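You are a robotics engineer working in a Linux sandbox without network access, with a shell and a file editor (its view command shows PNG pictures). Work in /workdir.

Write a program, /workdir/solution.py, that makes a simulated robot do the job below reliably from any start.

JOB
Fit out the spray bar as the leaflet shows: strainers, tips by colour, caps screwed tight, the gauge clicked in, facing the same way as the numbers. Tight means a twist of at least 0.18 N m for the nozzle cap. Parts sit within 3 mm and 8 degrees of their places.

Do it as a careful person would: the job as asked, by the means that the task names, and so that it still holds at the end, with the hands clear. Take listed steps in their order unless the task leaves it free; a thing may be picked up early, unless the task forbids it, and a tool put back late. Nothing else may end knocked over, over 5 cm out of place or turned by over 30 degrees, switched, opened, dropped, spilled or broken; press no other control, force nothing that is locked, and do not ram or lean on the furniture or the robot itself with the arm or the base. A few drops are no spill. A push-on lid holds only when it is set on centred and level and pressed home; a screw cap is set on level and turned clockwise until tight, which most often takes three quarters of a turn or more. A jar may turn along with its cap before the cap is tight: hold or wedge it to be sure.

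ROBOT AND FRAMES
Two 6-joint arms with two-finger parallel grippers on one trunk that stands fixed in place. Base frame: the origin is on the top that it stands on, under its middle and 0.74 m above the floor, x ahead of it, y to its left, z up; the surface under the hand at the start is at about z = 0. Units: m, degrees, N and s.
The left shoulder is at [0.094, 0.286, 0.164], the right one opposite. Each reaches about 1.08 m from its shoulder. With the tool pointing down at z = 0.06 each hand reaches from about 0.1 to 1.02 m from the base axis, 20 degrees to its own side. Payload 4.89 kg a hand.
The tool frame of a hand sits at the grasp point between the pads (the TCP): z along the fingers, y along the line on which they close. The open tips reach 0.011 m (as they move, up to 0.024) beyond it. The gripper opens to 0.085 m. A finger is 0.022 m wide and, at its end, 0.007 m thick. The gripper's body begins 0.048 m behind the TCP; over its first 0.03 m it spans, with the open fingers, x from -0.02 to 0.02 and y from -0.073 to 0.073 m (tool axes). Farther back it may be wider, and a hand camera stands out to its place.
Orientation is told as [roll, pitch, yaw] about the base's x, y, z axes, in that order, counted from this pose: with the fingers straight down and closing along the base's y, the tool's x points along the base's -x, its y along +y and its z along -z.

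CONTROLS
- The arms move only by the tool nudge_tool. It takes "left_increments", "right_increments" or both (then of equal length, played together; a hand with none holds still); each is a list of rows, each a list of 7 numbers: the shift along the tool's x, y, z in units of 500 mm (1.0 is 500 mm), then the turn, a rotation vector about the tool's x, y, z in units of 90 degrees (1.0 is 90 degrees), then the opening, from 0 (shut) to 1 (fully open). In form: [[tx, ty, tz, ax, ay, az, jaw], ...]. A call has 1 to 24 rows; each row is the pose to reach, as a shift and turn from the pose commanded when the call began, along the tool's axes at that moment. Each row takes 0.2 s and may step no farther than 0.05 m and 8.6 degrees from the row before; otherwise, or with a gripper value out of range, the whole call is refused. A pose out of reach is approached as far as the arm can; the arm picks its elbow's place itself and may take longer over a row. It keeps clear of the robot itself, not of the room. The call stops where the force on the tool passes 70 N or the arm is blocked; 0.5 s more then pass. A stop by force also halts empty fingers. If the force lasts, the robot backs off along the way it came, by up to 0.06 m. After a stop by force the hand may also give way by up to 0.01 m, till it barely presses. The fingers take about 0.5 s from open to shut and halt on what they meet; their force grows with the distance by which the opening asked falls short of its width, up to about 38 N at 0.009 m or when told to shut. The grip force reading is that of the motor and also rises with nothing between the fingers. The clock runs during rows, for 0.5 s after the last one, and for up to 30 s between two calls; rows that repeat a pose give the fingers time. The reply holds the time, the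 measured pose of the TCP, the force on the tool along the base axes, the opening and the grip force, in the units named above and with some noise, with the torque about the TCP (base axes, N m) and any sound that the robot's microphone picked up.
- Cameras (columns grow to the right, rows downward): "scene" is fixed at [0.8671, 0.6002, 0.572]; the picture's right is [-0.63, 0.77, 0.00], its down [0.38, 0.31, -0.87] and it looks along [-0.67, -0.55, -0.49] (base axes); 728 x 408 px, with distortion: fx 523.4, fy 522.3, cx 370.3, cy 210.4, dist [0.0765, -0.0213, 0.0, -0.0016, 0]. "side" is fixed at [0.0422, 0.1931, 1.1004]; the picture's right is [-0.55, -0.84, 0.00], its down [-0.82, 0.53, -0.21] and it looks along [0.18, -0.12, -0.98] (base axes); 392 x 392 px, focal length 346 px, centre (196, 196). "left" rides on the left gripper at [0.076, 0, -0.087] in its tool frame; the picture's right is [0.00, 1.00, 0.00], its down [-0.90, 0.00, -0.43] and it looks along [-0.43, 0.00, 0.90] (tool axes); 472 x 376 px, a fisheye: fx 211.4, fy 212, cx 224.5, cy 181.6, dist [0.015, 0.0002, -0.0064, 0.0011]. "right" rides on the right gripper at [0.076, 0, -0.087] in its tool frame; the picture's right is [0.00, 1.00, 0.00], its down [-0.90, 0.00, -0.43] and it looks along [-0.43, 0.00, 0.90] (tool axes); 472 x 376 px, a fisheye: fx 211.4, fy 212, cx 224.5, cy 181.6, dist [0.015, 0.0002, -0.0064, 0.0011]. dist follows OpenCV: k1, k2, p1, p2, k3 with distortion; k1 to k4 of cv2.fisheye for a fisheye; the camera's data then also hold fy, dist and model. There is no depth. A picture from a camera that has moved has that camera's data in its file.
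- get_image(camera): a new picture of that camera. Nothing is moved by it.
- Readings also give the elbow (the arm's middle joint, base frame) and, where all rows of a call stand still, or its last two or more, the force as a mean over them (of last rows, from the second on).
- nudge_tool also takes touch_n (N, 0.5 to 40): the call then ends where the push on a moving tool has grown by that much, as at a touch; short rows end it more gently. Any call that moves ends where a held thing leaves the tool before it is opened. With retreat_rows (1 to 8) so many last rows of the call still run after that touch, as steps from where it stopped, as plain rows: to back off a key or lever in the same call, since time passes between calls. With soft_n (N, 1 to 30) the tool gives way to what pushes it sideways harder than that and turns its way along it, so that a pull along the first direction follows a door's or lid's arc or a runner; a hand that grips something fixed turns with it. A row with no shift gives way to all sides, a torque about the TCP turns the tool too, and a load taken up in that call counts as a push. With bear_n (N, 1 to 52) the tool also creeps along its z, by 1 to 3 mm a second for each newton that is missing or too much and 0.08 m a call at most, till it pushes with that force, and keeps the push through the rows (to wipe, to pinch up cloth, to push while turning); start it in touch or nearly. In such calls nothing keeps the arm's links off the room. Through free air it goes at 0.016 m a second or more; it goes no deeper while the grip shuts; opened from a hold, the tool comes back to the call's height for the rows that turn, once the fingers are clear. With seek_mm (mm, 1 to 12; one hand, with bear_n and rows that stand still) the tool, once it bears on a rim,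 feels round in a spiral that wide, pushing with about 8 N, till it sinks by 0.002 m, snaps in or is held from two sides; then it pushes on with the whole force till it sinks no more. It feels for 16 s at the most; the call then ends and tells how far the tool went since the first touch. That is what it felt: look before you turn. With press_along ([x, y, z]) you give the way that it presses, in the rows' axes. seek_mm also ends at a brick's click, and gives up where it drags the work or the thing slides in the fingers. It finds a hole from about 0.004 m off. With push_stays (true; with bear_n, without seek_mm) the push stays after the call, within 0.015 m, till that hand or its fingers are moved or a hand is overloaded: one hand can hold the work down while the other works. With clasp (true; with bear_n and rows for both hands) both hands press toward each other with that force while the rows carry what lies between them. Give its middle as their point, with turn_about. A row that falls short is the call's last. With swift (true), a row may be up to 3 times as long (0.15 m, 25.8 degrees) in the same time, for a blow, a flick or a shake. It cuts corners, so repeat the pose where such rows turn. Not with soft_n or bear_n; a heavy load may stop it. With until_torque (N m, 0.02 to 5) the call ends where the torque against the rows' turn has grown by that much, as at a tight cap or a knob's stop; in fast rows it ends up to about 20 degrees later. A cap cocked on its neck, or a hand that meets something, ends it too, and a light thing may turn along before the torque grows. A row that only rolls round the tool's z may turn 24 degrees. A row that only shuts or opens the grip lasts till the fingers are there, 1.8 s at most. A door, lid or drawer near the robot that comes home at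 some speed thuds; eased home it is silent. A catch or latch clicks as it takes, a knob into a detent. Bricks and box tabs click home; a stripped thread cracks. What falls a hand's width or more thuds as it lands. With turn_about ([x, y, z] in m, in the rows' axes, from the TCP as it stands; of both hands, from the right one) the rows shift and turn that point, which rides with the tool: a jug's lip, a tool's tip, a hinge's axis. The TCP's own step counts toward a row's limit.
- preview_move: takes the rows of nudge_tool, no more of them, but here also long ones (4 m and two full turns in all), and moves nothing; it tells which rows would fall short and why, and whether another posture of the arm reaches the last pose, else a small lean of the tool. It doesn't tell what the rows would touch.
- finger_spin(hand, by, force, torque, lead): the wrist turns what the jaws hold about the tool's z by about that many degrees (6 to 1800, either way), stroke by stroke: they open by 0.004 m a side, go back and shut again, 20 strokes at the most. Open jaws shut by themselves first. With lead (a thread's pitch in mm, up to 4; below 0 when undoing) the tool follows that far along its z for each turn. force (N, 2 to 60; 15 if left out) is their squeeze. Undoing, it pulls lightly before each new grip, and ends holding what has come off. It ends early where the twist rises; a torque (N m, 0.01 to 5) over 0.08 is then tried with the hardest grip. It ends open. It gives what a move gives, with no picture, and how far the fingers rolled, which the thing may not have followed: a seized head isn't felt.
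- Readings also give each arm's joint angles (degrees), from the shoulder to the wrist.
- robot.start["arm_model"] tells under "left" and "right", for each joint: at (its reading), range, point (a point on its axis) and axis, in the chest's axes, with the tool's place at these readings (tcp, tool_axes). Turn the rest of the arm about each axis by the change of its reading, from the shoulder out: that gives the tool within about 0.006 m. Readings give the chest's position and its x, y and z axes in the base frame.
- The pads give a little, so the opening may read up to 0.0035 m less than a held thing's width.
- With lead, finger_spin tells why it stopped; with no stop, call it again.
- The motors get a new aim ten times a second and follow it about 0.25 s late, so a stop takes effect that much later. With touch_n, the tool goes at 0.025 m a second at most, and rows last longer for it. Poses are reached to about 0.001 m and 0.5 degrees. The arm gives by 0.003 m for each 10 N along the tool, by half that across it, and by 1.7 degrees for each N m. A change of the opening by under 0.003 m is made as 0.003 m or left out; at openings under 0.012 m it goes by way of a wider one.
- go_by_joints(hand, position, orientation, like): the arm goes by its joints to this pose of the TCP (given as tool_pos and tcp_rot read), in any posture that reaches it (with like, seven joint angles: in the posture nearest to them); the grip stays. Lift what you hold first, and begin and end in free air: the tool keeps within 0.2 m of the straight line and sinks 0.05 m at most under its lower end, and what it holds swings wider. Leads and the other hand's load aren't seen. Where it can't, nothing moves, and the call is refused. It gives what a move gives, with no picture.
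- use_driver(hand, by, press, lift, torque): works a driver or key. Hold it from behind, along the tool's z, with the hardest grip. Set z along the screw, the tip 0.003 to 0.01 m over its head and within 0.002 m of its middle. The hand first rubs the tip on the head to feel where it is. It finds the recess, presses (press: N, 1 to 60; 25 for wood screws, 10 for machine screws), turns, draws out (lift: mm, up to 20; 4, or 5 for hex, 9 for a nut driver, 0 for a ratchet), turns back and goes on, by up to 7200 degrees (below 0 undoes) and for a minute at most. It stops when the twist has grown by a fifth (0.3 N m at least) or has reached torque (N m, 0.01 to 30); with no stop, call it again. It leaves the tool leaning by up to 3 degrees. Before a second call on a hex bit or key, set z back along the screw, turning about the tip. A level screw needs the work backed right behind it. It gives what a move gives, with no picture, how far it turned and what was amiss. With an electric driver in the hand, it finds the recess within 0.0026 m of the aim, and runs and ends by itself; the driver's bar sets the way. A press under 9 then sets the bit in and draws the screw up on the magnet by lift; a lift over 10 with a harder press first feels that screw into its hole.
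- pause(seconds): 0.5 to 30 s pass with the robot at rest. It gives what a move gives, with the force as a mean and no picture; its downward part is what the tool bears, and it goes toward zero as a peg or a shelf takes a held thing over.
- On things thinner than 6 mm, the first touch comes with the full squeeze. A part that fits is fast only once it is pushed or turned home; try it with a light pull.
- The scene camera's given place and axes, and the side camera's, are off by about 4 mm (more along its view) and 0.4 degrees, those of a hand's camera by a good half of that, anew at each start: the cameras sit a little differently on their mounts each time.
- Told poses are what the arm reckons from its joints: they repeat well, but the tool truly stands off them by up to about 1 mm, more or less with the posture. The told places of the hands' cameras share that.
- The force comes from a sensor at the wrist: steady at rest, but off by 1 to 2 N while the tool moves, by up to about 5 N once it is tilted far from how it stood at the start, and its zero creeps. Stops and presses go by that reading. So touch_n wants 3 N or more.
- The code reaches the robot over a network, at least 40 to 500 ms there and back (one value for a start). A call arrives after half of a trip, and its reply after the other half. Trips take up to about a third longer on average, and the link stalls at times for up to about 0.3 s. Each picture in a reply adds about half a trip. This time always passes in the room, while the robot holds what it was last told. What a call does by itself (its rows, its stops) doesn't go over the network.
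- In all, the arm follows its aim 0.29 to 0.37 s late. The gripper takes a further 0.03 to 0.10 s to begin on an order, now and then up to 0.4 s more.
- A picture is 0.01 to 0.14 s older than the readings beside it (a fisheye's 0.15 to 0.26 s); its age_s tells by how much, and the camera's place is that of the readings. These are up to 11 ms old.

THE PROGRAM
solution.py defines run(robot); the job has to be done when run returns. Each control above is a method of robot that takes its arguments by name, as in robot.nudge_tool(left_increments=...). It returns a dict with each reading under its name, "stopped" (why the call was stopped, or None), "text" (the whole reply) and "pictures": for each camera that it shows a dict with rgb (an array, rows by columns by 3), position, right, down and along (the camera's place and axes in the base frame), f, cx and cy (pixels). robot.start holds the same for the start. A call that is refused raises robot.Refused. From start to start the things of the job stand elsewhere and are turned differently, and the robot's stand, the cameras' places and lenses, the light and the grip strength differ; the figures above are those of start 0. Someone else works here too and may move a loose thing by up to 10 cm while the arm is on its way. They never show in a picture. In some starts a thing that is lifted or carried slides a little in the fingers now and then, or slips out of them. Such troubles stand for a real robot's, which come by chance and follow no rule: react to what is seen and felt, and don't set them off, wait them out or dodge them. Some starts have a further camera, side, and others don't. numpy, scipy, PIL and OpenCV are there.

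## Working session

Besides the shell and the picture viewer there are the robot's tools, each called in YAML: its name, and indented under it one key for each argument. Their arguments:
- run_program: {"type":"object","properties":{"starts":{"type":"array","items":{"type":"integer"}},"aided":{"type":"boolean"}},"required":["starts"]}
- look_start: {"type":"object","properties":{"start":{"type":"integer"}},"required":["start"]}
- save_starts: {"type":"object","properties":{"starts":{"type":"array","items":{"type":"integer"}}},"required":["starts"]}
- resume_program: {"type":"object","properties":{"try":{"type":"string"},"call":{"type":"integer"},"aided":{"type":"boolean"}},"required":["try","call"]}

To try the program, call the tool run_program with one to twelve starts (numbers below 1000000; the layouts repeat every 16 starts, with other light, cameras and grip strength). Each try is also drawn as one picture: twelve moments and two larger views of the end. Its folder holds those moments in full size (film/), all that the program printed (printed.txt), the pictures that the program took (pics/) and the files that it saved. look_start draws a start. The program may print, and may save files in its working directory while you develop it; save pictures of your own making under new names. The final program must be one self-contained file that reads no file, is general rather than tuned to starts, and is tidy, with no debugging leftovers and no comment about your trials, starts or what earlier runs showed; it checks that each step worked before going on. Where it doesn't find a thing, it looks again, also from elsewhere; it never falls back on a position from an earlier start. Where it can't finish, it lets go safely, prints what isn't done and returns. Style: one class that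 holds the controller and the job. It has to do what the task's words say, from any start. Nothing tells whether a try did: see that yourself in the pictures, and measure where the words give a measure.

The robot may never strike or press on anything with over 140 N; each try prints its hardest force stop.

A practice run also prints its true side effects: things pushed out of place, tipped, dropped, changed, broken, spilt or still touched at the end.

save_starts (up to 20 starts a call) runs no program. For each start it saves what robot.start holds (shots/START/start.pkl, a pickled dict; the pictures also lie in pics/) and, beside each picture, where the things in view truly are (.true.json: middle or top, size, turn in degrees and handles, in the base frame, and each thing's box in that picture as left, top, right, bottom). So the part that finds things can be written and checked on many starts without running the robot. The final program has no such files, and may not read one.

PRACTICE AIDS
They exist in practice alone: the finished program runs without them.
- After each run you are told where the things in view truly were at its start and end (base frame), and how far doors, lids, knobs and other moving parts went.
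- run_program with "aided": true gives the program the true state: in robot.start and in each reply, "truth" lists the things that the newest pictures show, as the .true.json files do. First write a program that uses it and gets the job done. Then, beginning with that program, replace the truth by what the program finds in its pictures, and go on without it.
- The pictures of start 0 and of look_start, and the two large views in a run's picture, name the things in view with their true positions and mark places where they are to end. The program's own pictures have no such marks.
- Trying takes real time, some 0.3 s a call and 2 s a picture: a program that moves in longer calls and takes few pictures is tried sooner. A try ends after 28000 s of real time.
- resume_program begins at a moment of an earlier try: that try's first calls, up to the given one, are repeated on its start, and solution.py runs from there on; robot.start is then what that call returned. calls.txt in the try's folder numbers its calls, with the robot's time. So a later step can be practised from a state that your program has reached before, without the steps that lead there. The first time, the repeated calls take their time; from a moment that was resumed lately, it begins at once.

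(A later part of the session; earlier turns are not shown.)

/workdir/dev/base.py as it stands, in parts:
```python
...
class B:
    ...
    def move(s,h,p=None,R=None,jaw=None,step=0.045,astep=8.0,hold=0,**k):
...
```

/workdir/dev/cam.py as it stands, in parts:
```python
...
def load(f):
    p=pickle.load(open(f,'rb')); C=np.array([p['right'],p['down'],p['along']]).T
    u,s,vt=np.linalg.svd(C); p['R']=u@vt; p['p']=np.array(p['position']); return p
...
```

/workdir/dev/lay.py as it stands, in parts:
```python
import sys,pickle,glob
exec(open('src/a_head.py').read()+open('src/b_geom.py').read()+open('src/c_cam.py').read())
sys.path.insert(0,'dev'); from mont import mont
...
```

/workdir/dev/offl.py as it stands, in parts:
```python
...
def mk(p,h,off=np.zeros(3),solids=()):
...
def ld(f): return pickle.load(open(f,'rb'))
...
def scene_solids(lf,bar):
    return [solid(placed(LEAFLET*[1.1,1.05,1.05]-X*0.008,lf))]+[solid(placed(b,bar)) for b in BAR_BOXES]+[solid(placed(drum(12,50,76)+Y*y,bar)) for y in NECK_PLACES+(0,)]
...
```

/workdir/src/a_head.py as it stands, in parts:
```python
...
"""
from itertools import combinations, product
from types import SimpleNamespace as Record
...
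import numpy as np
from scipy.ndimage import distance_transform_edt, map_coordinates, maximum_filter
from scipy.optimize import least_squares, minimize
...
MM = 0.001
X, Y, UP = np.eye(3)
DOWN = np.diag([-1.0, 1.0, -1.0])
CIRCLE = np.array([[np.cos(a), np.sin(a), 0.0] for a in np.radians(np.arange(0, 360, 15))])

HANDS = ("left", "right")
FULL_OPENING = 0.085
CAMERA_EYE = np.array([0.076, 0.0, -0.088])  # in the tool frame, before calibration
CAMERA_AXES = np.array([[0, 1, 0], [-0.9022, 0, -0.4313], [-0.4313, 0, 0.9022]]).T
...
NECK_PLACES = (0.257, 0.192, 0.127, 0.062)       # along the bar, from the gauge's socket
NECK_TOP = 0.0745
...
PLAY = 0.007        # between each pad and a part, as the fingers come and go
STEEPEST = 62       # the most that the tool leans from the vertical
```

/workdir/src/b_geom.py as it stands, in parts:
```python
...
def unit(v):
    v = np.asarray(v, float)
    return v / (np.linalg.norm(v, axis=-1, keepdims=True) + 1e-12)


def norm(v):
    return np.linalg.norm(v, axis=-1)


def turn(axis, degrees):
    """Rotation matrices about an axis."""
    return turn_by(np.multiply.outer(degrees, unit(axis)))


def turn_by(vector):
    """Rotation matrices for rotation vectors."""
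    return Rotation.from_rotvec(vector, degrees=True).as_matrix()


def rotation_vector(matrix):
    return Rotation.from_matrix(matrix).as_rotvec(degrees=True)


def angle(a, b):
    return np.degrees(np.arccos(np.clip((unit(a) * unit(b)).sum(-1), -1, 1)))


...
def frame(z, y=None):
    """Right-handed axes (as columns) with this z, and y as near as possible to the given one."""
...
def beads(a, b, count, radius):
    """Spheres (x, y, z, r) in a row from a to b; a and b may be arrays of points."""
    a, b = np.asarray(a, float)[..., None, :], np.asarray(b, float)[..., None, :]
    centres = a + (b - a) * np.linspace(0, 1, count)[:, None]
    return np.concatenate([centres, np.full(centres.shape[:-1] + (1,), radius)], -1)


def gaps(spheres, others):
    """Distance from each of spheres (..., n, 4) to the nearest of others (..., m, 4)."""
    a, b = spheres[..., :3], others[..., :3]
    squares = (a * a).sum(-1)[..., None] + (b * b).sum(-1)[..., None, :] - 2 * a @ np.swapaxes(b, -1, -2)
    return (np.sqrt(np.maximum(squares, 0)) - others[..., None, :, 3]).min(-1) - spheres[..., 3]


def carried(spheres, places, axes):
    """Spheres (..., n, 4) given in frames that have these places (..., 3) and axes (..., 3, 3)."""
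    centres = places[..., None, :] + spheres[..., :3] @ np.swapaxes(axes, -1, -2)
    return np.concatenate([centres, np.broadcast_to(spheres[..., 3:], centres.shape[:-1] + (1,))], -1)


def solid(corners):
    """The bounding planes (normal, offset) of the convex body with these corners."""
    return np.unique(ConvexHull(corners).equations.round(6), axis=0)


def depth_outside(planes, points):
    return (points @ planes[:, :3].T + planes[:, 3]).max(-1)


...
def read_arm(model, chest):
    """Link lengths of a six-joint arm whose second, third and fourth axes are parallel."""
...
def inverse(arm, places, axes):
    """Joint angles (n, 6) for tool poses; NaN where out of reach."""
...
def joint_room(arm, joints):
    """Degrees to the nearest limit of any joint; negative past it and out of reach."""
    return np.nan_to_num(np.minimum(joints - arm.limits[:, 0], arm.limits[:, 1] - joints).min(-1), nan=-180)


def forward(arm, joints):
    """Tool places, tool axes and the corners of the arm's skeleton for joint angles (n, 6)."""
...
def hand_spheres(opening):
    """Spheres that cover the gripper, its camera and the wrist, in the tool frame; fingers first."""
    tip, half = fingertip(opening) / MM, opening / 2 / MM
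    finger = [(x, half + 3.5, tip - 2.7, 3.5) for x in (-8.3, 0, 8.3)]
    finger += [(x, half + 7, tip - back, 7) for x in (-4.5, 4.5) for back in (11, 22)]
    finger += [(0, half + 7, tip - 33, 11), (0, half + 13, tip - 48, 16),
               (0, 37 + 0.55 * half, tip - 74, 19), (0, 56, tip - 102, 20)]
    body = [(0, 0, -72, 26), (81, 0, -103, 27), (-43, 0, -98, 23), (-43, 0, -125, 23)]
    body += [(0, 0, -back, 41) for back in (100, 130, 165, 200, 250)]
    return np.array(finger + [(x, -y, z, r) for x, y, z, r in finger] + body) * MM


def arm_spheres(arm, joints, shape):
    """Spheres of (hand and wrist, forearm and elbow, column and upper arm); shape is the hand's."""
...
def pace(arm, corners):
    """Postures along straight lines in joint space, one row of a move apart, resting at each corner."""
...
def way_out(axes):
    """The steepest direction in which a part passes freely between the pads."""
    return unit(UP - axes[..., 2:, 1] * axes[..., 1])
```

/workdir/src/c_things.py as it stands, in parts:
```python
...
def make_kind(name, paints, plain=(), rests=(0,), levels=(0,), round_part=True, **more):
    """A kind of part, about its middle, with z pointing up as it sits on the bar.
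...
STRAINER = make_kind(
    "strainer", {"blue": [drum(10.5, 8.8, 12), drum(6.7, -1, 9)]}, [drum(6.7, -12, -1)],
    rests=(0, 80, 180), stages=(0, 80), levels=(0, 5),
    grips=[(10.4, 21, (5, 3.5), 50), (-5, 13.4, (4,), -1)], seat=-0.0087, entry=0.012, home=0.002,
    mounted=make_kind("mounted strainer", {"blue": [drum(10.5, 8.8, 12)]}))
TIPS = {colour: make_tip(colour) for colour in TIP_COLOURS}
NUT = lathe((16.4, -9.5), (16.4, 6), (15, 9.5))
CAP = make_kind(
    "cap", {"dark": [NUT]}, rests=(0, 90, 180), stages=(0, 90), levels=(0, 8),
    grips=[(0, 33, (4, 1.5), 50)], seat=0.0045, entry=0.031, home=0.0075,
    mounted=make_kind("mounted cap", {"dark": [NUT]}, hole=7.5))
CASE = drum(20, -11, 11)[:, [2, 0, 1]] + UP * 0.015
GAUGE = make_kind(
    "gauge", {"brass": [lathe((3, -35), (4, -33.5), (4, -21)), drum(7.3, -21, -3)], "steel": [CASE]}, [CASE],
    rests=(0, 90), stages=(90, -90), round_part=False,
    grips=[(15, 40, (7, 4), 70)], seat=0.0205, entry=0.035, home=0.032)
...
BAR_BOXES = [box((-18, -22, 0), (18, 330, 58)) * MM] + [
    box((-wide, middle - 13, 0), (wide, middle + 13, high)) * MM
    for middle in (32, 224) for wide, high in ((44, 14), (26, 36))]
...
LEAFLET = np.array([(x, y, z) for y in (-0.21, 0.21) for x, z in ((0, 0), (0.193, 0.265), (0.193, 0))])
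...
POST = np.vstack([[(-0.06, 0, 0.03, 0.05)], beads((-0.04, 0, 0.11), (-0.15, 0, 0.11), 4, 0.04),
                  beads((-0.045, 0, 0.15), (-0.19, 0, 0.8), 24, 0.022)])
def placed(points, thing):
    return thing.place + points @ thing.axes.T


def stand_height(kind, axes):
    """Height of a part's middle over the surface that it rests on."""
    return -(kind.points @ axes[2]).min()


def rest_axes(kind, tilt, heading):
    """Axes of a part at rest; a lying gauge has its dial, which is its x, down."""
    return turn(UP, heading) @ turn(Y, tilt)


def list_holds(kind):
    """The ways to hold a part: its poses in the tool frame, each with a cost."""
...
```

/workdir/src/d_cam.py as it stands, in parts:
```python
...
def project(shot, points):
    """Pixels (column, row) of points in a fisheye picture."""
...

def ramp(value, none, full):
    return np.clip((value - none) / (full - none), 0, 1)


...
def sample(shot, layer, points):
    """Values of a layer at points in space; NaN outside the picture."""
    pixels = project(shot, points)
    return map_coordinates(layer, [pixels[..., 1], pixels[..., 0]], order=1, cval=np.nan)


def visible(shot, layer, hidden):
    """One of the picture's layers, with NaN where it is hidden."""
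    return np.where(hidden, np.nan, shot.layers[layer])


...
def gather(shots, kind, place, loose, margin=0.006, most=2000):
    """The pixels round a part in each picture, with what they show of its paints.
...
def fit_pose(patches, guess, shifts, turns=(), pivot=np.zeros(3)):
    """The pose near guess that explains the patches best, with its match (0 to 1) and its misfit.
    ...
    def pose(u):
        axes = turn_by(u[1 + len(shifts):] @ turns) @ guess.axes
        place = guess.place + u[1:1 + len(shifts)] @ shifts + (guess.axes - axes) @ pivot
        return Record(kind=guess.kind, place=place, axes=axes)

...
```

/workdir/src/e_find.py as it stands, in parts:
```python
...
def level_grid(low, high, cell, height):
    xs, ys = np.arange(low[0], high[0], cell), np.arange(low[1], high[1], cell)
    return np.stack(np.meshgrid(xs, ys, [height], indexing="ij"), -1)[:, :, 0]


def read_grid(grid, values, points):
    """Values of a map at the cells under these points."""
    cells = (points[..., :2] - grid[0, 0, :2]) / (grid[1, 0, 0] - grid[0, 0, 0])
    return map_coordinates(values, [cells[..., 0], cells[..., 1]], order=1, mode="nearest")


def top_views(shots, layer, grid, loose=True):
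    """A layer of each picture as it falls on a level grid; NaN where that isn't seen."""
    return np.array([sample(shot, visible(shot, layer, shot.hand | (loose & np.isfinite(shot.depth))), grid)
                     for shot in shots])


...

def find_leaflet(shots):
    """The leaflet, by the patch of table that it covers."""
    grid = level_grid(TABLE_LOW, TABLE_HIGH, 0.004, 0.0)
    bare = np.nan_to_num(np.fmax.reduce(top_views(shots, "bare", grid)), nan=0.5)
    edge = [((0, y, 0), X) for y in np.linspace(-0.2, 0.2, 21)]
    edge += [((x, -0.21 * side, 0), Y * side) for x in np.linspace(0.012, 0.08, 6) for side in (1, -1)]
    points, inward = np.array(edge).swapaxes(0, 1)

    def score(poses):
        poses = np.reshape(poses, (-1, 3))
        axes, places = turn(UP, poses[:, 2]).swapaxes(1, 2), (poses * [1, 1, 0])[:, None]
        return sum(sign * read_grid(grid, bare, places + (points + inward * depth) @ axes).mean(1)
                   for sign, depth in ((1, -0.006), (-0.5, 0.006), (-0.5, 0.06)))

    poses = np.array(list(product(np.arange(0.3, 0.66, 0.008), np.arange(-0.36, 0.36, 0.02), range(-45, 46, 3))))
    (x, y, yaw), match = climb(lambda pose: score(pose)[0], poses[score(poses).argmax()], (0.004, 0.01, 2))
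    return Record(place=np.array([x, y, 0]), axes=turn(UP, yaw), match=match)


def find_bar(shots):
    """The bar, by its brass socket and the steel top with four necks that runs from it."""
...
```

```bash
cd /workdir && python3 - <<'E'
def sub(f,a,b,n=1):
    s=open(f).read(); assert a in s,(f,a); open(f,'w').write(s.replace(a,b,n))
sub('src/c_things.py','''home=0.0075,
    mounted=make_kind("mounted cap", {"dark": [NUT]}, hole=7.5))''','''home=0.0075,
    mounted=make_kind("mounted cap", {"dark": [NUT]}))''')
sub('src/d_cam.py','''def ramp(value''','''def silhouette(shot, part, margin):
    """The pixels that a part covers, with a margin round it."""
    canvas = np.zeros(shot.sight.shape[:2], np.uint8)
    for piece in [*sum(part.kind.paints.values(), []), *part.kind.plain]:
        cv2.fillConvexPoly(canvas, cv2.convexHull(project(shot, placed(piece, part)).round().astype(np.int32)), 1)
    return distance_transform_edt(canvas == 0) <= margin / norm(part.place - shot.eye) * shot.lens.focal[0]


def ramp(value''')
sub('src/e_find.py','''def find_leaflet(shots):''','''def brightness(shots, part, rings):
    """Log brightness at points of a part's face whose normal is its z, in the pictures that see that face."""
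    facing = [shot for shot in shots if angle(shot.eye - part.place, part.axes[:, 2]) < 72]
    values = [sample(shot, visible(shot, "log", shot.hand), placed(rings, part)) for shot in facing]
    return [value for value in values if np.isfinite(value).all()]


def face_dial(shots, gauge):
    """Turn the gauge's pose so that its x leaves the dial, which is told from the back by its dark hub."""
    rings = np.array([CIRCLE * radius + UP * 11 for radius in (0.7, 1.5, 2.5, 3.5, 6, 8)]) * MM
    evidence = 0.0
    for side in (1, -1):
        face = Record(place=placed(UP * 0.015, gauge), axes=frame(gauge.axes[:, 0] * side))
        for values in brightness(shots, face, rings):
            evidence += side * (min(np.median(values[4:]) - values[:4].min(), 0.36) - 0.18)
    if evidence < 0:
        gauge.axes = gauge.axes @ turn(UP, 180)
    gauge.sure = evidence != 0


def find_clutter(shots, part, margin):
    """What lies round a part: the distances on a grid to the low things, and to the taller blue ones."""
    shots = [Record(**{**vars(shot), "hand": shot.hand | silhouette(shot, part, margin)}) for shot in shots]
    maps = []
    for height in (0.013, 0.022):
        grid = level_grid(part.place - 0.11, part.place + 0.11, 0.002, height)
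        if maps:
            taken = top_views(shots, "blue", grid)
        else:
            taken = 1 - top_views(shots, "bare", grid) * (1 - top_views(shots, "dark", grid))
        taken = binary_opening(np.fmin.reduce(taken) > 0.5, np.ones((3, 3)))
        taken[0, 0] = True
        maps.append((grid, distance_transform_edt(~taken) * 0.002 - 0.001))
    return maps


def clutter_gaps(clutter, spheres):
    return np.min([np.hypot(np.maximum(read_grid(grid, distances, spheres), 0), np.maximum(spheres[..., 2] - grid[0, 0, 2], 0))
                   for grid, distances in clutter], 0) - spheres[..., 3]


def find_held(shots, hold):
    """Where a held part truly sits in the tool frame. What shows in one picture alone is background."""
    shot = shots[0]
    layers = {paint: np.min([other.layers[paint] for other in shots], 0) for paint in hold.kind.paints}
    view = Record(lens=shot.lens, eye=(shot.eye - shot.tool.place) @ shot.tool.axes, axes=CAMERA_AXES,
                  sight=shot.sight @ shot.tool.axes, hand=shot.fingers, layers=layers)
    patches = gather([view], hold.kind, hold.place, False, margin=0.008)
    turns = [Y * 6, hold.axes[:, 0] * 4] if hold.kind is GAUGE else [Y * 6, X, UP]
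    pivot = UP * 0.015 if hold.kind is GAUGE else -hold.axes[1] * 0
    fit = fit_pose(patches, hold, np.diag([0.002, 0.0004, 0.002]), turns, pivot)
    return Record(**{**vars(hold), **vars(fit)})


def find_upright(shots, kind, place, rise):
    """A part that stands upright on the bar near this place; rise is how unsure its height is."""
    guess = Record(kind=kind, place=place, axes=np.eye(3))
    for margin in (0.009, 0.004):
        guess = fit_pose(gather(shots, kind, guess.place, False, margin), Record(kind=kind, place=guess.place * [1, 1, 0] + UP * place[2], axes=np.eye(3)),
                         np.diag([0.004, 0.004, rise]))
    return guess


def find_leaflet(shots):''')
sub('src/a_head.py','from scipy.ndimage import distance','from scipy.ndimage import binary_opening, distance')
E
cat > src/f_job.py <<'E'


# ---------------------------------------------------------------- the controller and the job

class SprayBarFitter:
    """Drives the robot and keeps track of the table. A step that fails raises RuntimeError and is tried anew."""

    def __init__(self, robot):
        self.robot, self.readings = robot, robot.start
        chest = np.array(robot.start["chest position"])
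        self.arms = {hand: read_arm(robot.start["arm_model"][hand], chest) for hand in HANDS}
        self.jaws = dict.fromkeys(HANDS, FULL_OPENING)
        self.held = dict.fromkeys(HANDS)
        self.eyes = {}
        self.floor = LEAFLET[:, 2].max() + 0.015  # how low the hands may travel
        self.fixtures, self.seats, self.loose, self.overview, self.phantoms = [], [], [], [], []
        self.holds = {kind.name: list_holds(kind) for kind in (STRAINER, *TIPS.values(), CAP, GAUGE)}

    # ------------------------------------------------------------ moving

    def tool(self, hand):
        turned = Rotation.from_euler("xyz", self.readings[hand + "_tcp_rot"], degrees=True).as_matrix()
        return Record(place=np.array(self.readings[hand + "_tool_pos"]), axes=turned @ DOWN)

    def joints(self, hand):
        return np.delete(self.readings[hand + "_joint angles"], 2)[None]

    def opening(self, hand):
        return self.readings[hand + "_opening"]

    def call(self, hand, control, **arguments):
        """Use a control that moves a hand; tells why it stopped early, if it did."""
        self.readings = getattr(self.robot, control)(**arguments)
        hold = self.held[hand]
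        if hold and self.opening(hand) < hold.width - 0.0045:
            self.held[hand] = None
            raise RuntimeError(f"the {hold.kind.name} slipped out of the fingers")
        return self.readings["stopped"]

    def nudge(self, hand, shifts, turns, **options):
        """One call, with its rows as shifts and rotation vectors along the tool's axes."""
        jaws = np.full((len(shifts), 1), self.jaws[hand] / FULL_OPENING)
        rows = np.hstack([np.divide(shifts, 0.5), np.divide(turns, 90), jaws])
        return self.call(hand, "nudge_tool", **{hand + "_increments": rows.tolist()}, **options)

    def follow(self, hand, places, axes, touch=None):
        """Take the tool through these poses; tells whether it was stopped by a touch of that force."""
        while len(places):
            tool = self.tool(hand)
            turns = rotation_vector(tool.axes.T @ axes[:24])
            count = np.cumprod(norm(turns) < 120).sum()
            if self.nudge(hand, (places[:count] - tool.place) @ tool.axes, turns[:count], **({"touch_n": touch} if touch else {})):
                if touch:
                    return True
                raise RuntimeError(self.readings["stopped"])
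            tool = self.tool(hand)
            if norm(tool.place - places[count - 1]) > 0.008 or norm(rotation_vector(tool.axes.T @ axes[count - 1])) > 1.5:
                raise RuntimeError(f"the {hand} hand fell short of its aim")
            places, axes = places[count:], axes[count:]
        return False

    def slide(self, hand, place, axes=None, step=0.02, touch=None):
        """Go straight to a nearby pose, and come to rest there."""
        tool = self.tool(hand)
        turned = np.zeros(3) if axes is None else rotation_vector(axes @ tool.axes.T)
        count = int(max(norm(place - tool.place) / step, norm(turned) / 5)) + 1
        shares = np.minimum(np.arange(1, count + (1 if touch else 3)) / count, 1)[:, None]
        return self.follow(hand, tool.place + shares * (place - tool.place), turn_by(shares * turned) @ tool.axes, touch)

    def grip(self, hand, opening):
        self.jaws[hand] = min(opening, FULL_OPENING)
        self.nudge(hand, np.zeros((2, 3)), np.zeros((2, 3)))

    def travel(self, hand, place, axes):
        """Go to a pose by the shortest way that is clear of the robot and of the things on the table."""
        arm, tool = self.arms[hand], self.tool(hand)

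        def exits(start, turned):
            away = unit(UP - turned[:, 2])
            joints = inverse(arm, start + np.array([0 * UP, 0.04 * UP, 0.1 * away, 0.2 * away]), [turned] * 4)
            return joints[joint_room(arm, joints) > -4.5]

        starts, ends = exits(tool.place, tool.axes), exits(place, axes)
        if not len(starts) or not len(ends):
            raise RuntimeError("a pose is out of reach")
        ready = (starts[0] + ends[0]) / 2
        ready[1:5] = self.parked(hand)[0, 1:5]
        routes = [np.array([starts[0], start, *middle, end, ends[0]]) for start, middle, end in product(starts, ([], [ready]), ends)]
        for route in sorted(routes, key=lambda corners: norm(np.diff(corners, axis=0) * [1, 1, 1, 0.5, 0.5, 0.2]).sum()):
            path = pace(arm, route)
            room = self.room(hand, np.linspace(path[:-1], path[1:], 3, axis=1).reshape(-1, 6))
            if room.min() > min(0, room[0], room[-1]) - 0.002:
                self.follow(hand, *forward(arm, np.vstack([path[1:], path[-1:], path[-1:]]))[:2])
                return
        raise RuntimeError(f"the {hand} hand finds no clear way")

    def parked(self, hand):
        return inverse(self.arms[hand], (0.42, np.sign(self.arms[hand].base[1]) * 0.5, 0.35), DOWN)

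    def park(self, hand):
        if np.abs(self.joints(hand) - self.parked(hand)).max() > 2:
            places, axes, _ = forward(self.arms[hand], self.parked(hand))
            self.travel(hand, places[0], axes[0])

    # ------------------------------------------------------------ what is in the way

    def obstacles(self, but=None):
        """Spheres that cover the loose parts, the necks and what is mounted on them."""
        loose = [carried(part.kind.spheres, part.place, part.axes) for part in self.loose if part is not but]
        return np.vstack([POST[:1], *loose, *[seat.spheres for seat in self.seats if seat is not but]])

    def thing_gaps(self, spheres, but=None):
        fixed = [depth_outside(fixture, spheres[..., :3]) - spheres[..., 3] for fixture in self.fixtures]
        return np.min([gaps(spheres, self.obstacles(but)), *fixed], 0)

    def arm_body(self, hand, joints):
        return np.concatenate(arm_spheres(self.arms[hand], joints, hand_spheres(self.opening(hand))), 1)[0]

    def robot_room(self, hand, joints, shape, other_body):
        """What is left of the margins that the robot keeps to itself, and the spheres that move."""
        tool, forearm, column = arm_spheres(self.arms[hand], joints, shape)
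        moving = np.concatenate([tool, forearm], 1)
        room = np.min([gaps(tool, column).min(1) - 0.025, gaps(moving, POST).min(1) - 0.025,
                       gaps(moving, other_body).min(1) - 0.03, joint_room(self.arms[hand], joints) * MM], 0)
        return room, moving

    def room(self, hand, joints):
        """What is left of all the margins for travelling, in each of these postures."""
        hold, shape = self.held[hand], hand_spheres(self.opening(hand))
        if hold:
            shape = np.vstack([shape, carried(hold.kind.spheres, hold.place, hold.axes)])
        room, moving = self.robot_room(hand, joints, shape, self.arm_body(OTHER[hand], self.joints(OTHER[hand])))
        return np.nan_to_num(np.min([room, self.thing_gaps(moving).min(1) - 0.012,
                                     (moving[..., 2] - moving[..., 3]).min(1) - self.floor], 0), nan=-1)

    # ------------------------------------------------------------ planning

    def rate(self, hand, pose, holds, but=None, clutter=(), like=None):
        """For each hold, the cheapest pose of the tool that has the part in this pose; like is a turn to keep near."""
        spins = pose.axes @ turn(UP, np.arange(0, 360, 15 if pose.kind.round else 360))
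        axes = spins @ np.array([hold.axes.T for hold in holds])[:, None]
        places = pose.place - np.einsum("hsij,hj->hsi", axes, [hold.place for hold in holds])
        tilts = angle(axes[..., 2], -UP)
        owners, spun = np.nonzero((tilts < STEEPEST) & (np.abs(axes[..., 2, 1]) < 0.75))
        places, axes, tilts = places[owners, spun], axes[owners, spun], tilts[owners, spun]
        shapes = np.array([working_shape(hold.width) for hold in holds])[owners]
        spheres = carried(shapes, places, axes)
        joints = [inverse(self.arms[hand], places + way_out(axes) * rise, axes) for rise in (0, APPROACH)]
        limits = np.minimum(*[joint_room(self.arms[hand], postures) for postures in joints])
        table, things = (spheres[..., 2] - spheres[..., 3]).min(1), self.thing_gaps(spheres, but).min(1)
        costs = (tilts / 40) ** 2 + 2 * axes[:, 2, 1] ** 2 + ramp(limits, 25, 0) + ramp(table, 0.004, 0.001) + 4 * ramp(things, 0.01, 0) ** 2
        if clutter:
            costs += 8 * ramp(clutter_gaps(clutter, spheres).min(1), 0.004, -0.004) ** 2
        if like is not None:
            costs += 1.5 * ramp(np.einsum("nij,ij->n", axes, like), 3, 2.5)
        eyes = places + axes @ (CAMERA_EYE - UP * APPROACH)
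        costs += 2 * ramp(self.thing_gaps(beads(pose.place, eyes, 9, 0.015)[:, 2:], but).min(1), 0, -0.015)
        open_ones = np.flatnonzero((limits > 0) & (table > 0.001) & (things > 0))
        idle, best = self.arm_body(OTHER[hand], self.parked(OTHER[hand])), {}
        for batch in np.array_split(open_ones[np.argsort(costs[open_ones])], len(open_ones) // 150 + 1):
            batch = [k for k in batch if owners[k] not in best or costs[k] < best[owners[k]].cost]
            rooms = [self.robot_room(hand, postures[batch], shapes[batch], idle) for postures in joints] if batch else []
            spare = np.min([np.minimum(room, self.thing_gaps(moving[:, shapes.shape[1]:]).min(1) - 0.012) for room, moving in rooms], 0) if batch else []
            for k, room in zip(batch, spare):
                cost = costs[k] + 3 * ramp(room, 0.02, 0) ** 2
                if room > 0 and (owners[k] not in best or cost < best[owners[k]].cost):
                    best[owners[k]] = Record(place=places[k], axes=axes[k], cost=cost, hold=holds[owners[k]])
        return list(best.values())

    def seated(self, kind, seat):
        """The pose that a part is to have on its seat."""
        return Record(kind=kind, place=seat.place + UP * kind.seat, axes=seat.axes, seat=seat)

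    def free_spots(self):
        """Points of the table with much room round them, where both picking and setting down are easy."""
        grid = level_grid((0.1, -0.42), (0.5, 0.42), 0.005, 0.013)
        free = np.fmax.reduce(top_views(self.overview, "bare", grid) * (1 - top_views(self.overview, "dark", grid))) > 0.5
        free &= gaps(np.dstack([grid, np.zeros(free.shape)]), self.obstacles()) > 0
        room = distance_transform_edt(np.pad(free, 1))[1:-1, 1:-1] * 0.005
        room *= np.min([norm(grid[..., :2] - arm.base[:2]) for arm in self.arms.values()], 0) > 0.26
        peaks = (room == maximum_filter(room, 21)) & (room > 0.03)
        return grid[peaks][np.argsort(-room[peaks])[:4]] * [1, 1, 0]

    def stages(self, kind):
        """Poses in which a part may be set down for a new grip, the best first."""
        for tilt, spot in product(kind.stages, self.free_spots()):
            for heading in (90, 270, 180, 0)[:4 if tilt else 1]:
                axes = rest_axes(kind, tilt, heading)
                yield Record(kind=kind, place=spot + UP * stand_height(kind, axes), axes=axes, seat=None)

    def plan(self, part, seat, clutter, last=None):
        """How to take a part and where to put it: on its seat or, if no hold serves for both, down again."""
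        holds, picks = self.holds[part.kind.name], {}
        for goal in chain([self.seated(part.kind, seat)], self.stages(part.kind)):
            plans = []
            for hand in sorted(HANDS, key=lambda name: norm(self.arms[name].base - part.place)):
                key = hand, goal.seat is None
                if key not in picks:
                    like = last.pick.axes if last and last.hand == hand else None
                    picks[key] = self.rate(hand, part, [hold for hold in holds if hold.mounts or not goal.seat], part, clutter, like)
                puts = self.rate(hand, goal, [pick.hold for pick in picks[key]], goal.seat or part) if picks[key] else []
                for put in puts:
                    pick = next(pick for pick in picks[key] if pick.hold is put.hold)
                    cost = pick.cost + put.cost + put.hold.cost + (2 if last and last.hand != hand else 0)
                    plans.append(Record(hand=hand, pick=pick, put=put, goal=goal, cost=cost))
                if plans and min(plan.cost for plan in plans) < 6:
                    break
            if plans:
                return min(plans, key=lambda plan: plan.cost)
        raise RuntimeError(f"no grip reaches the {part.kind.name}")
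E
cat >> src/b_geom.py <<'E'


def working_shape(width):
    """The hand's spheres as it comes over a part of this width, and those of its fingertips once they hold it."""
    return np.vstack([hand_spheres(width + 2 * PLAY), hand_spheres(width)[[0, 2, 11, 13]]])
E
python3 - <<'E'
def sub(f,a,b,n=1):
    s=open(f).read(); assert a in s,(f,a); open(f,'w').write(s.replace(a,b,n))
sub('/workdir/src/a_head.py','from itertools import combinations, product','from functools import cache\nfrom itertools import chain, combinations, product')
sub('/workdir/src/a_head.py','HANDS = ("left", "right")\n','HANDS = ("left", "right")\nOTHER = {"left": "right", "right": "left"}\n')
sub('/workdir/src/a_head.py','STEEPEST =','APPROACH = 0.045    # length of the straight way to and from a part\nSTEEPEST =')
sub('/workdir/src/b_geom.py','def working_shape','@cache\ndef working_shape')
sub('/workdir/src/b_geom.py','fingers first.','fingers first.')
E
cat > dev/dry.py <<'E'
exec(open('/workdir/dev/offl.py').read())
from truth import things
def truth_part(t):
    n=t['name']; kind={'nozzle strainer':STRAINER,'spray tip':TIPS['red'],'nozzle cap':CAP,'pressure gauge':GAUGE}.get(n)
    if not kind: return None
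    tl=t['tilt'] if t['tilt']>3 else 0
    ax=turn(UP,t['yaw']-90)@turn(Y,tl)
    if kind is GAUGE and tl==0: ax=turn(UP,t['yaw']-90)
    c=np.array(t['centre'],float); c[2]=max(c[2]-0.0005,stand_height(kind,ax))
    return Record(kind=kind,place=c,axes=ax,tilt=tl)
def setup(s):
    offs,lf,bar=pickle.load(open(f'data/s{s}/scene.pk','rb'))
    shots=[mk(ld(f'data/s{s}/{h}{k}.pkl'),h,offs[h]) for h in HANDS for k in (0,1)]
    bar=find_bar(shots)
    J=SprayBarFitter(Record(start=st)); J.floor=0.035
    J.overview=[mk(ld(f'data/s{s}/{h}{k}.pkl'),h,offs[h],scene_solids(lf,bar)) for h in HANDS for k in (0,1)]
    J.fixtures=[solid(placed(LEAFLET*[1.1,1.05,1.05]-X*0.008,lf))]+[solid(placed(b,bar)) for b in BAR_BOXES]
    for y in NECK_PLACES+(0,):
        p=placed(np.array([0,y,NECK_TOP]),bar); J.seats.append(Record(place=p,axes=bar.axes@turn(UP,180),spheres=np.array([[*(p-UP*0.008),0.0135]])))
    J.loose=[p for p in map(truth_part,things(s)) if p]
    if s==6:
        for p in J.loose:
            if p.kind is GAUGE: p.axes=p.axes@turn(UP,180)
    return J
def desc(pl):
    h=pl.pick.hold
    return f"{pl.hand[0]} c{pl.cost:.1f}({pl.pick.cost:.1f},{pl.put.cost:.1f},{h.cost:.1f}) lean{h.lean} w{h.width*1e3:.0f} tilt{angle(pl.pick.axes[:,2],-UP):.0f}>{angle(pl.put.axes[:,2],-UP):.0f}"+('' if pl.goal.seat else f" STAGE {pl.goal.place.round(2)} t{angle(pl.goal.axes[:,2],UP):.0f}")
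if __name__=='__main__':
  for s in map(int,sys.argv[1:]):
    t0=time.time(); J=setup(s); print('==',s,'setup %.1f'%(time.time()-t0),J.seats[4].place.round(3),J.free_spots()[:,:2].round(2).tolist()); t0=time.time(); n={}
    for kind in (STRAINER,TIPS['red'],CAP,GAUGE):
        for i,p in enumerate([p for p in J.loose if p.kind is kind]):
            seat=J.seats[4 if kind is GAUGE else i]; t1=time.time()
            try:
                pl=J.plan(p,seat,find_clutter(J.overview,p,0.004)); d=desc(pl)
                if pl.cost>2.5 or kind is GAUGE: print('  ',kind.name,(p.place*1e3).round().astype(int),p.tilt,d,'%.1fs'%(time.time()-t1))
            except RuntimeError as e: print('  FAIL',kind.name,p.place,p.tilt,e)
            J.loose=[q for q in J.loose if q is not p]; seat.spheres=np.vstack([seat.spheres,carried(kind.spheres,seat.place+UP*kind.seat,np.eye(3))])
    print('   t',round(time.time()-t0,1))
E
export OMP_NUM_THREADS=1; (python3 dev/dry.py 0 1 2 3 4 5 6 7 > /tmp/d1 2>&1 &  python3 dev/dry.py 8 9 10 11 12 13 14 15 > /tmp/d2 2>&1; wait); cat /tmp/d1 /tmp/d2
```

```text
== 0 setup 6.2 [ 0.3   -0.173  0.074] [[0.41, 0.13], [0.19, -0.04], [0.19, -0.04], [0.42, -0.19]]
   strainer [185 381  12] 0 l c4.0(2.7,1.2,0.0) lean40 w21 tilt40>40 0.4s
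   red tip [321 422   9] 108 l c3.9(2.1,0.8,1.0) lean-50 w21 tilt58>9 STAGE [0.41 0.13 0.01] t41 0.1s
   cap [ 199 -384   17] 0 r c6.2(3.4,1.0,1.8) lean40 w33 tilt40>40 0.8s
   cap [ 259 -403   17] 0 r c4.7(2.4,0.6,1.8) lean30 w33 tilt30>30 0.4s
   cap [ 277 -344   17] 0 r c4.1(1.7,0.6,1.8) lean30 w33 tilt30>30 0.4s
   gauge [449 -82  11] 90 r c4.5(1.6,2.5,0.4) lean-60 w40 tilt30>61 0.1s
   t 5.5
== 1 setup 5.4 [ 0.298 -0.122  0.074] [[0.18, -0.01], [0.18, -0.01], [0.18, -0.0], [0.18, 0.0]]
   cap [ 191 -369   10] 0 r c4.6(3.3,1.0,0.3) lean40 w33 tilt40>40 0.3s
   cap [ 216 -163   17] 0 r c2.9(1.7,0.1,1.1) lean10 w33 tilt10>10 0.5s
   cap [ 259 -372   10] 0 r c2.9(2.0,0.6,0.3) lean30 w33 tilt30>30 0.3s
   gauge [ 488 -341   11] 90 r c3.9(1.4,2.3,0.3) lean-60 w40 tilt30>60 0.1s
   t 4.6
== 2 setup 5.9 [ 0.248 -0.222  0.074] [[0.38, -0.1], [0.38, -0.1], [0.38, -0.09], [0.38, -0.09]]
   strainer [200  66   9] 80 l c5.2(4.4,0.0,0.8) lean-80 w21 tilt15>0 STAGE [ 0.38 -0.1   0.01] t80 0.3s
   red tip [227 328  12] 0 l c3.5(1.8,0.6,1.1) lean30 w13 tilt30>30 0.2s
   red tip [275  95  12] 0 l c5.0(4.0,0.1,1.0) lean-10 w13 tilt10>10 0.1s
   cap [ 171 -370   17] 0 r c7.0(4.2,1.0,1.8) lean40 w33 tilt40>40 0.8s
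   cap [ 239 -348   17] 0 r c4.7(2.4,0.6,1.8) lean30 w33 tilt30>30 0.4s
   gauge [ 434 -273   11] 90 r c3.8(1.9,1.6,0.3) lean-50 w40 tilt40>50 0.1s
   t 4.8
== 3 setup 5.5 [ 0.299 -0.173  0.074] [[0.41, -0.06], [0.41, -0.07], [0.19, -0.04], [0.19, -0.01]]
   strainer [181 359  12] 0 l c3.8(2.6,1.2,0.0) lean-40 w21 tilt40>40 0.4s
   cap [  50 -260   10] 0 r c4.0(2.7,1.0,0.3) lean40 w33 tilt40>40 0.3s
   cap [ 189 -461   10] 0 r c4.8(3.4,1.0,0.3) lean40 w33 tilt40>40 0.3s
   cap [ 326 -345   17] 0 r c3.1(1.7,0.3,1.1) lean-20 w33 tilt20>20 0.5s
   gauge [ 433 -374   35] 0 r c0.8(0.1,0.8,0.0) lean10 w40 tilt10>10 0.4s
   t 5.0
== 4 setup 5.7 [ 0.299 -0.172  0.074] [[0.18, -0.0], [0.18, 0.0], [0.41, -0.07], [0.41, -0.04]]
   strainer [175 293   9] 80 l c14.9(12.5,0.6,1.8) lean110 w21 tilt33>30 STAGE [ 0.18 -0.    0.01] t80 0.3s
   strainer [189 394  16] 0 l c4.1(2.8,1.0,0.3) lean40 w21 tilt40>40 0.4s
   strainer [207 349  16] 0 l c3.0(2.4,0.6,0.0) lean30 w21 tilt30>30 0.5s
   cap [ 283 -345   17] 0 r c4.0(1.6,0.6,1.8) lean30 w33 tilt30>30 0.4s
   cap [ 344 -368   17] 0 r c3.2(2.0,0.1,1.1) lean10 w33 tilt10>10 0.6s
   gauge [ 474 -406   11] 90 r c7.1(3.5,2.5,1.1) lean-60 w40 tilt30>61 0.1s
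   t 4.9
== 5 setup 5.8 [ 0.299 -0.173  0.074] [[0.41, -0.07], [0.18, -0.08], [0.18, -0.07], [0.18, -0.09]]
   cap [ 181 -364   17] 0 r c6.3(3.5,1.0,1.8) lean40 w33 tilt40>40 0.8s
   cap [ 201 -289   17] 0 r c4.8(2.4,0.6,1.8) lean30 w33 tilt30>30 0.4s
   gauge [ 557 -336   11] 90 r c5.0(2.1,2.5,0.4) lean-50 w40 tilt40>52 0.1s
   t 5.3
== 6 setup 5.4 [ 0.298 -0.173  0.074] [[0.18, -0.07], [0.18, -0.06], [0.18, -0.06], [0.18, -0.05]]
   strainer [154 332  12] 0 l c4.0(2.8,1.2,0.0) lean40 w21 tilt40>40 0.4s
   strainer [211 419  12] 0 l c3.4(2.2,1.2,0.0) lean40 w21 tilt40>40 0.4s
   cap [ 129 -230   17] 0 r c4.4(2.0,0.6,1.8) lean-30 w33 tilt30>30 0.5s
   cap [ 183 -382   10] 0 r c5.0(3.7,1.0,0.3) lean40 w33 tilt40>40 0.2s
   cap [ 242 -217   17] 0 r c3.1(1.8,0.3,1.1) lean20 w33 tilt20>20 0.4s
   gauge [ 335 -318   11] 90 r c7.1(2.5,3.5,1.1) lean40 w40 tilt50>42 0.2s
   t 4.8
== 7 setup 5.6 [ 0.299 -0.271  0.074] [[0.19, -0.13], [0.19, -0.13], [0.41, -0.15], [0.42, -0.27]]
   strainer [182 319  12] 0 l c3.2(2.0,1.2,0.0) lean40 w21 tilt40>40 0.5s
   red tip [243 331  12] 0 l c3.2(1.5,0.6,1.1) lean30 w13 tilt30>30 0.2s
   red tip [320 106   9] 108 r c6.6(3.1,2.4,1.0) lean100 w21 tilt8>59 STAGE [ 0.19 -0.13  0.01] t41 0.2s
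   red tip [417 207   9] 108 l c3.8(0.6,2.9,0.3) lean-90 w21 tilt18>49 STAGE [ 0.19 -0.13  0.01] t41 0.2s
   cap [  75 -263   10] 0 r c4.1(2.8,1.0,0.3) lean40 w33 tilt40>40 0.3s
   cap [ 273 -439   17] 0 r c4.0(1.7,0.6,1.8) lean30 w33 tilt30>30 0.5s
   cap [ 336 -413   17] 0 r c3.3(1.9,0.3,1.1) lean20 w33 tilt20>20 0.6s
   gauge [ 539 -324   11] 90 r c9.4(4.8,3.0,1.6) lean-40 w40 tilt50>57 0.1s
   t 5.3
== 8 setup 6.1 [ 0.299 -0.173  0.074] [[0.19, -0.03], [0.19, -0.01], [0.19, -0.02], [0.19, -0.02]]
   strainer [230 435  12] 0 l c2.9(2.2,0.6,0.0) lean-30 w21 tilt30>30 0.5s
   cap [  98 -229   10] 0 r c3.2(2.3,0.6,0.3) lean30 w33 tilt30>30 0.3s
   cap [ 305 -274   17] 0 r c2.7(1.3,0.3,1.1) lean20 w33 tilt20>20 0.5s
   cap [ 326 -351   17] 0 r c3.4(1.4,0.3,1.8) lean20 w33 tilt20>20 0.5s
   gauge [ 409 -181   11] 90 r c5.2(0.6,3.4,1.2) lean-60 w40 tilt30>61 0.1s
   t 5.2
== 9 setup 5.7 [ 0.248 -0.175  0.074] [[0.36, -0.07], [0.42, 0.35], [0.43, 0.35], [0.42, 0.35]]
   strainer [ 54 295  12] 0 l c4.2(2.9,1.2,0.0) lean40 w21 tilt40>40 0.4s
   red tip [288 450  12] 0 l c2.6(1.5,0.3,0.8) lean-20 w13 tilt20>20 0.2s
   cap [  10 -224   10] 0 r c3.0(2.1,0.6,0.3) lean30 w33 tilt30>30 0.3s
   cap [ 276 -289   17] 0 r c3.5(2.1,0.3,1.1) lean20 w33 tilt20>20 0.5s
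   gauge [ 327 -211   11] 90 r c4.4(1.7,1.6,1.1) lean-50 w40 tilt40>50 0.1s
   t 4.8
== 10 setup 5.7 [ 0.299 -0.173  0.074] [[0.41, -0.07], [0.41, -0.06], [0.41, -0.03], [0.41, -0.04]]
   strainer [237 400  12] 0 l c2.7(2.0,0.6,0.0) lean30 w21 tilt30>30 0.6s
   cap [ 167 -344   10] 0 r c4.9(3.6,1.0,0.3) lean40 w33 tilt40>40 0.3s
   cap [ 334 -381   17] 0 r c3.4(2.0,0.3,1.1) lean20 w33 tilt20>20 0.6s
   gauge [ 406 -193   11] 90 r c3.7(1.9,1.6,0.3) lean-50 w40 tilt40>50 0.1s
   t 5.3
== 11 setup 5.5 [ 0.3   -0.223  0.074] [[0.19, -0.09], [0.19, -0.07], [0.27, 0.26], [0.27, 0.26]]
   strainer [215 111   9] 80 r c8.2(2.8,4.5,1.0) lean-50 w21 tilt30>50 0.1s
   cap [ 220 -332   17] 0 r c4.9(2.5,0.6,1.8) lean-30 w33 tilt30>30 0.4s
   cap [ 269 -384   17] 0 r c4.5(2.2,0.6,1.8) lean30 w33 tilt30>30 0.4s
   gauge [ 548 -310   11] 90 r c4.3(2.1,1.8,0.4) lean-50 w40 tilt40>52 0.1s
   t 5.0
== 12 setup 5.5 [ 0.299 -0.172  0.074] [[0.41, -0.02], [0.41, -0.03], [0.41, -0.03], [0.41, -0.04]]
   strainer [209 330  12] 0 l c2.8(2.1,0.6,0.0) lean30 w21 tilt30>30 0.4s
   cap [ 148 -305   17] 0 r c6.1(3.3,1.0,1.8) lean40 w33 tilt40>40 0.8s
   cap [ 207 -240   17] 0 r c4.0(1.7,0.6,1.8) lean30 w33 tilt30>30 0.5s
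   cap [ 208 -320   17] 0 r c5.2(2.8,0.6,1.8) lean-30 w33 tilt30>30 0.4s
   gauge [ 434 -459   11] 90 r c4.0(2.0,1.0,1.0) lean-40 w40 tilt50>40 0.1s
   t 5.6
== 13 setup 5.8 [ 0.298 -0.173  0.074] [[0.18, -0.05], [0.18, -0.05], [0.18, -0.04], [0.18, -0.04]]
   strainer [195 328  12] 0 l c3.1(2.5,0.6,0.0) lean30 w21 tilt30>30 0.5s
   cap [ 215 -386   17] 0 r c5.7(2.9,1.0,1.8) lean-40 w33 tilt40>40 0.4s
   cap [ 277 -384   17] 0 r c4.3(1.9,0.6,1.8) lean30 w33 tilt30>30 0.4s
   gauge [ 576 -239   11] 90 r c3.8(1.9,1.6,0.3) lean-50 w40 tilt40>50 0.1s
   t 5.0
== 14 setup 5.3 [ 0.298 -0.172  0.074] [[0.18, -0.09], [0.18, -0.08], [0.18, -0.08], [0.18, -0.07]]
   strainer [194 349  12] 0 l c3.4(2.1,1.2,0.0) lean40 w21 tilt40>40 0.4s
   cap [ 156 -276   17] 0 r c5.2(2.4,1.0,1.8) lean40 w33 tilt40>40 0.4s
   cap [ 159 -207   17] 0 r c3.8(2.4,0.3,1.1) lean-20 w33 tilt20>20 0.4s
   cap [ 229 -227   17] 0 r c3.5(2.1,0.3,1.1) lean20 w33 tilt20>20 0.5s
   gauge [ 526 -264   11] 90 r c4.4(2.3,1.8,0.4) lean-50 w40 tilt40>52 0.1s
   t 5.0
== 15 setup 5.4 [ 0.299 -0.173  0.074] [[0.19, -0.07], [0.19, -0.01], [0.42, 0.14], [0.42, 0.15]]
   strainer [167 308  12] 0 l c3.3(2.1,1.2,0.0) lean40 w21 tilt40>40 0.4s
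   strainer [201 405  12] 0 l c3.6(2.4,1.2,0.0) lean40 w21 tilt40>40 0.4s
   cap [ 326 -351   17] 0 r c3.4(2.0,0.3,1.1) lean20 w33 tilt20>20 0.5s
   gauge [ 438 -276   11] 90 r c4.1(1.9,1.8,0.4) lean-50 w40 tilt40>52 0.1s
   t 4.8
```

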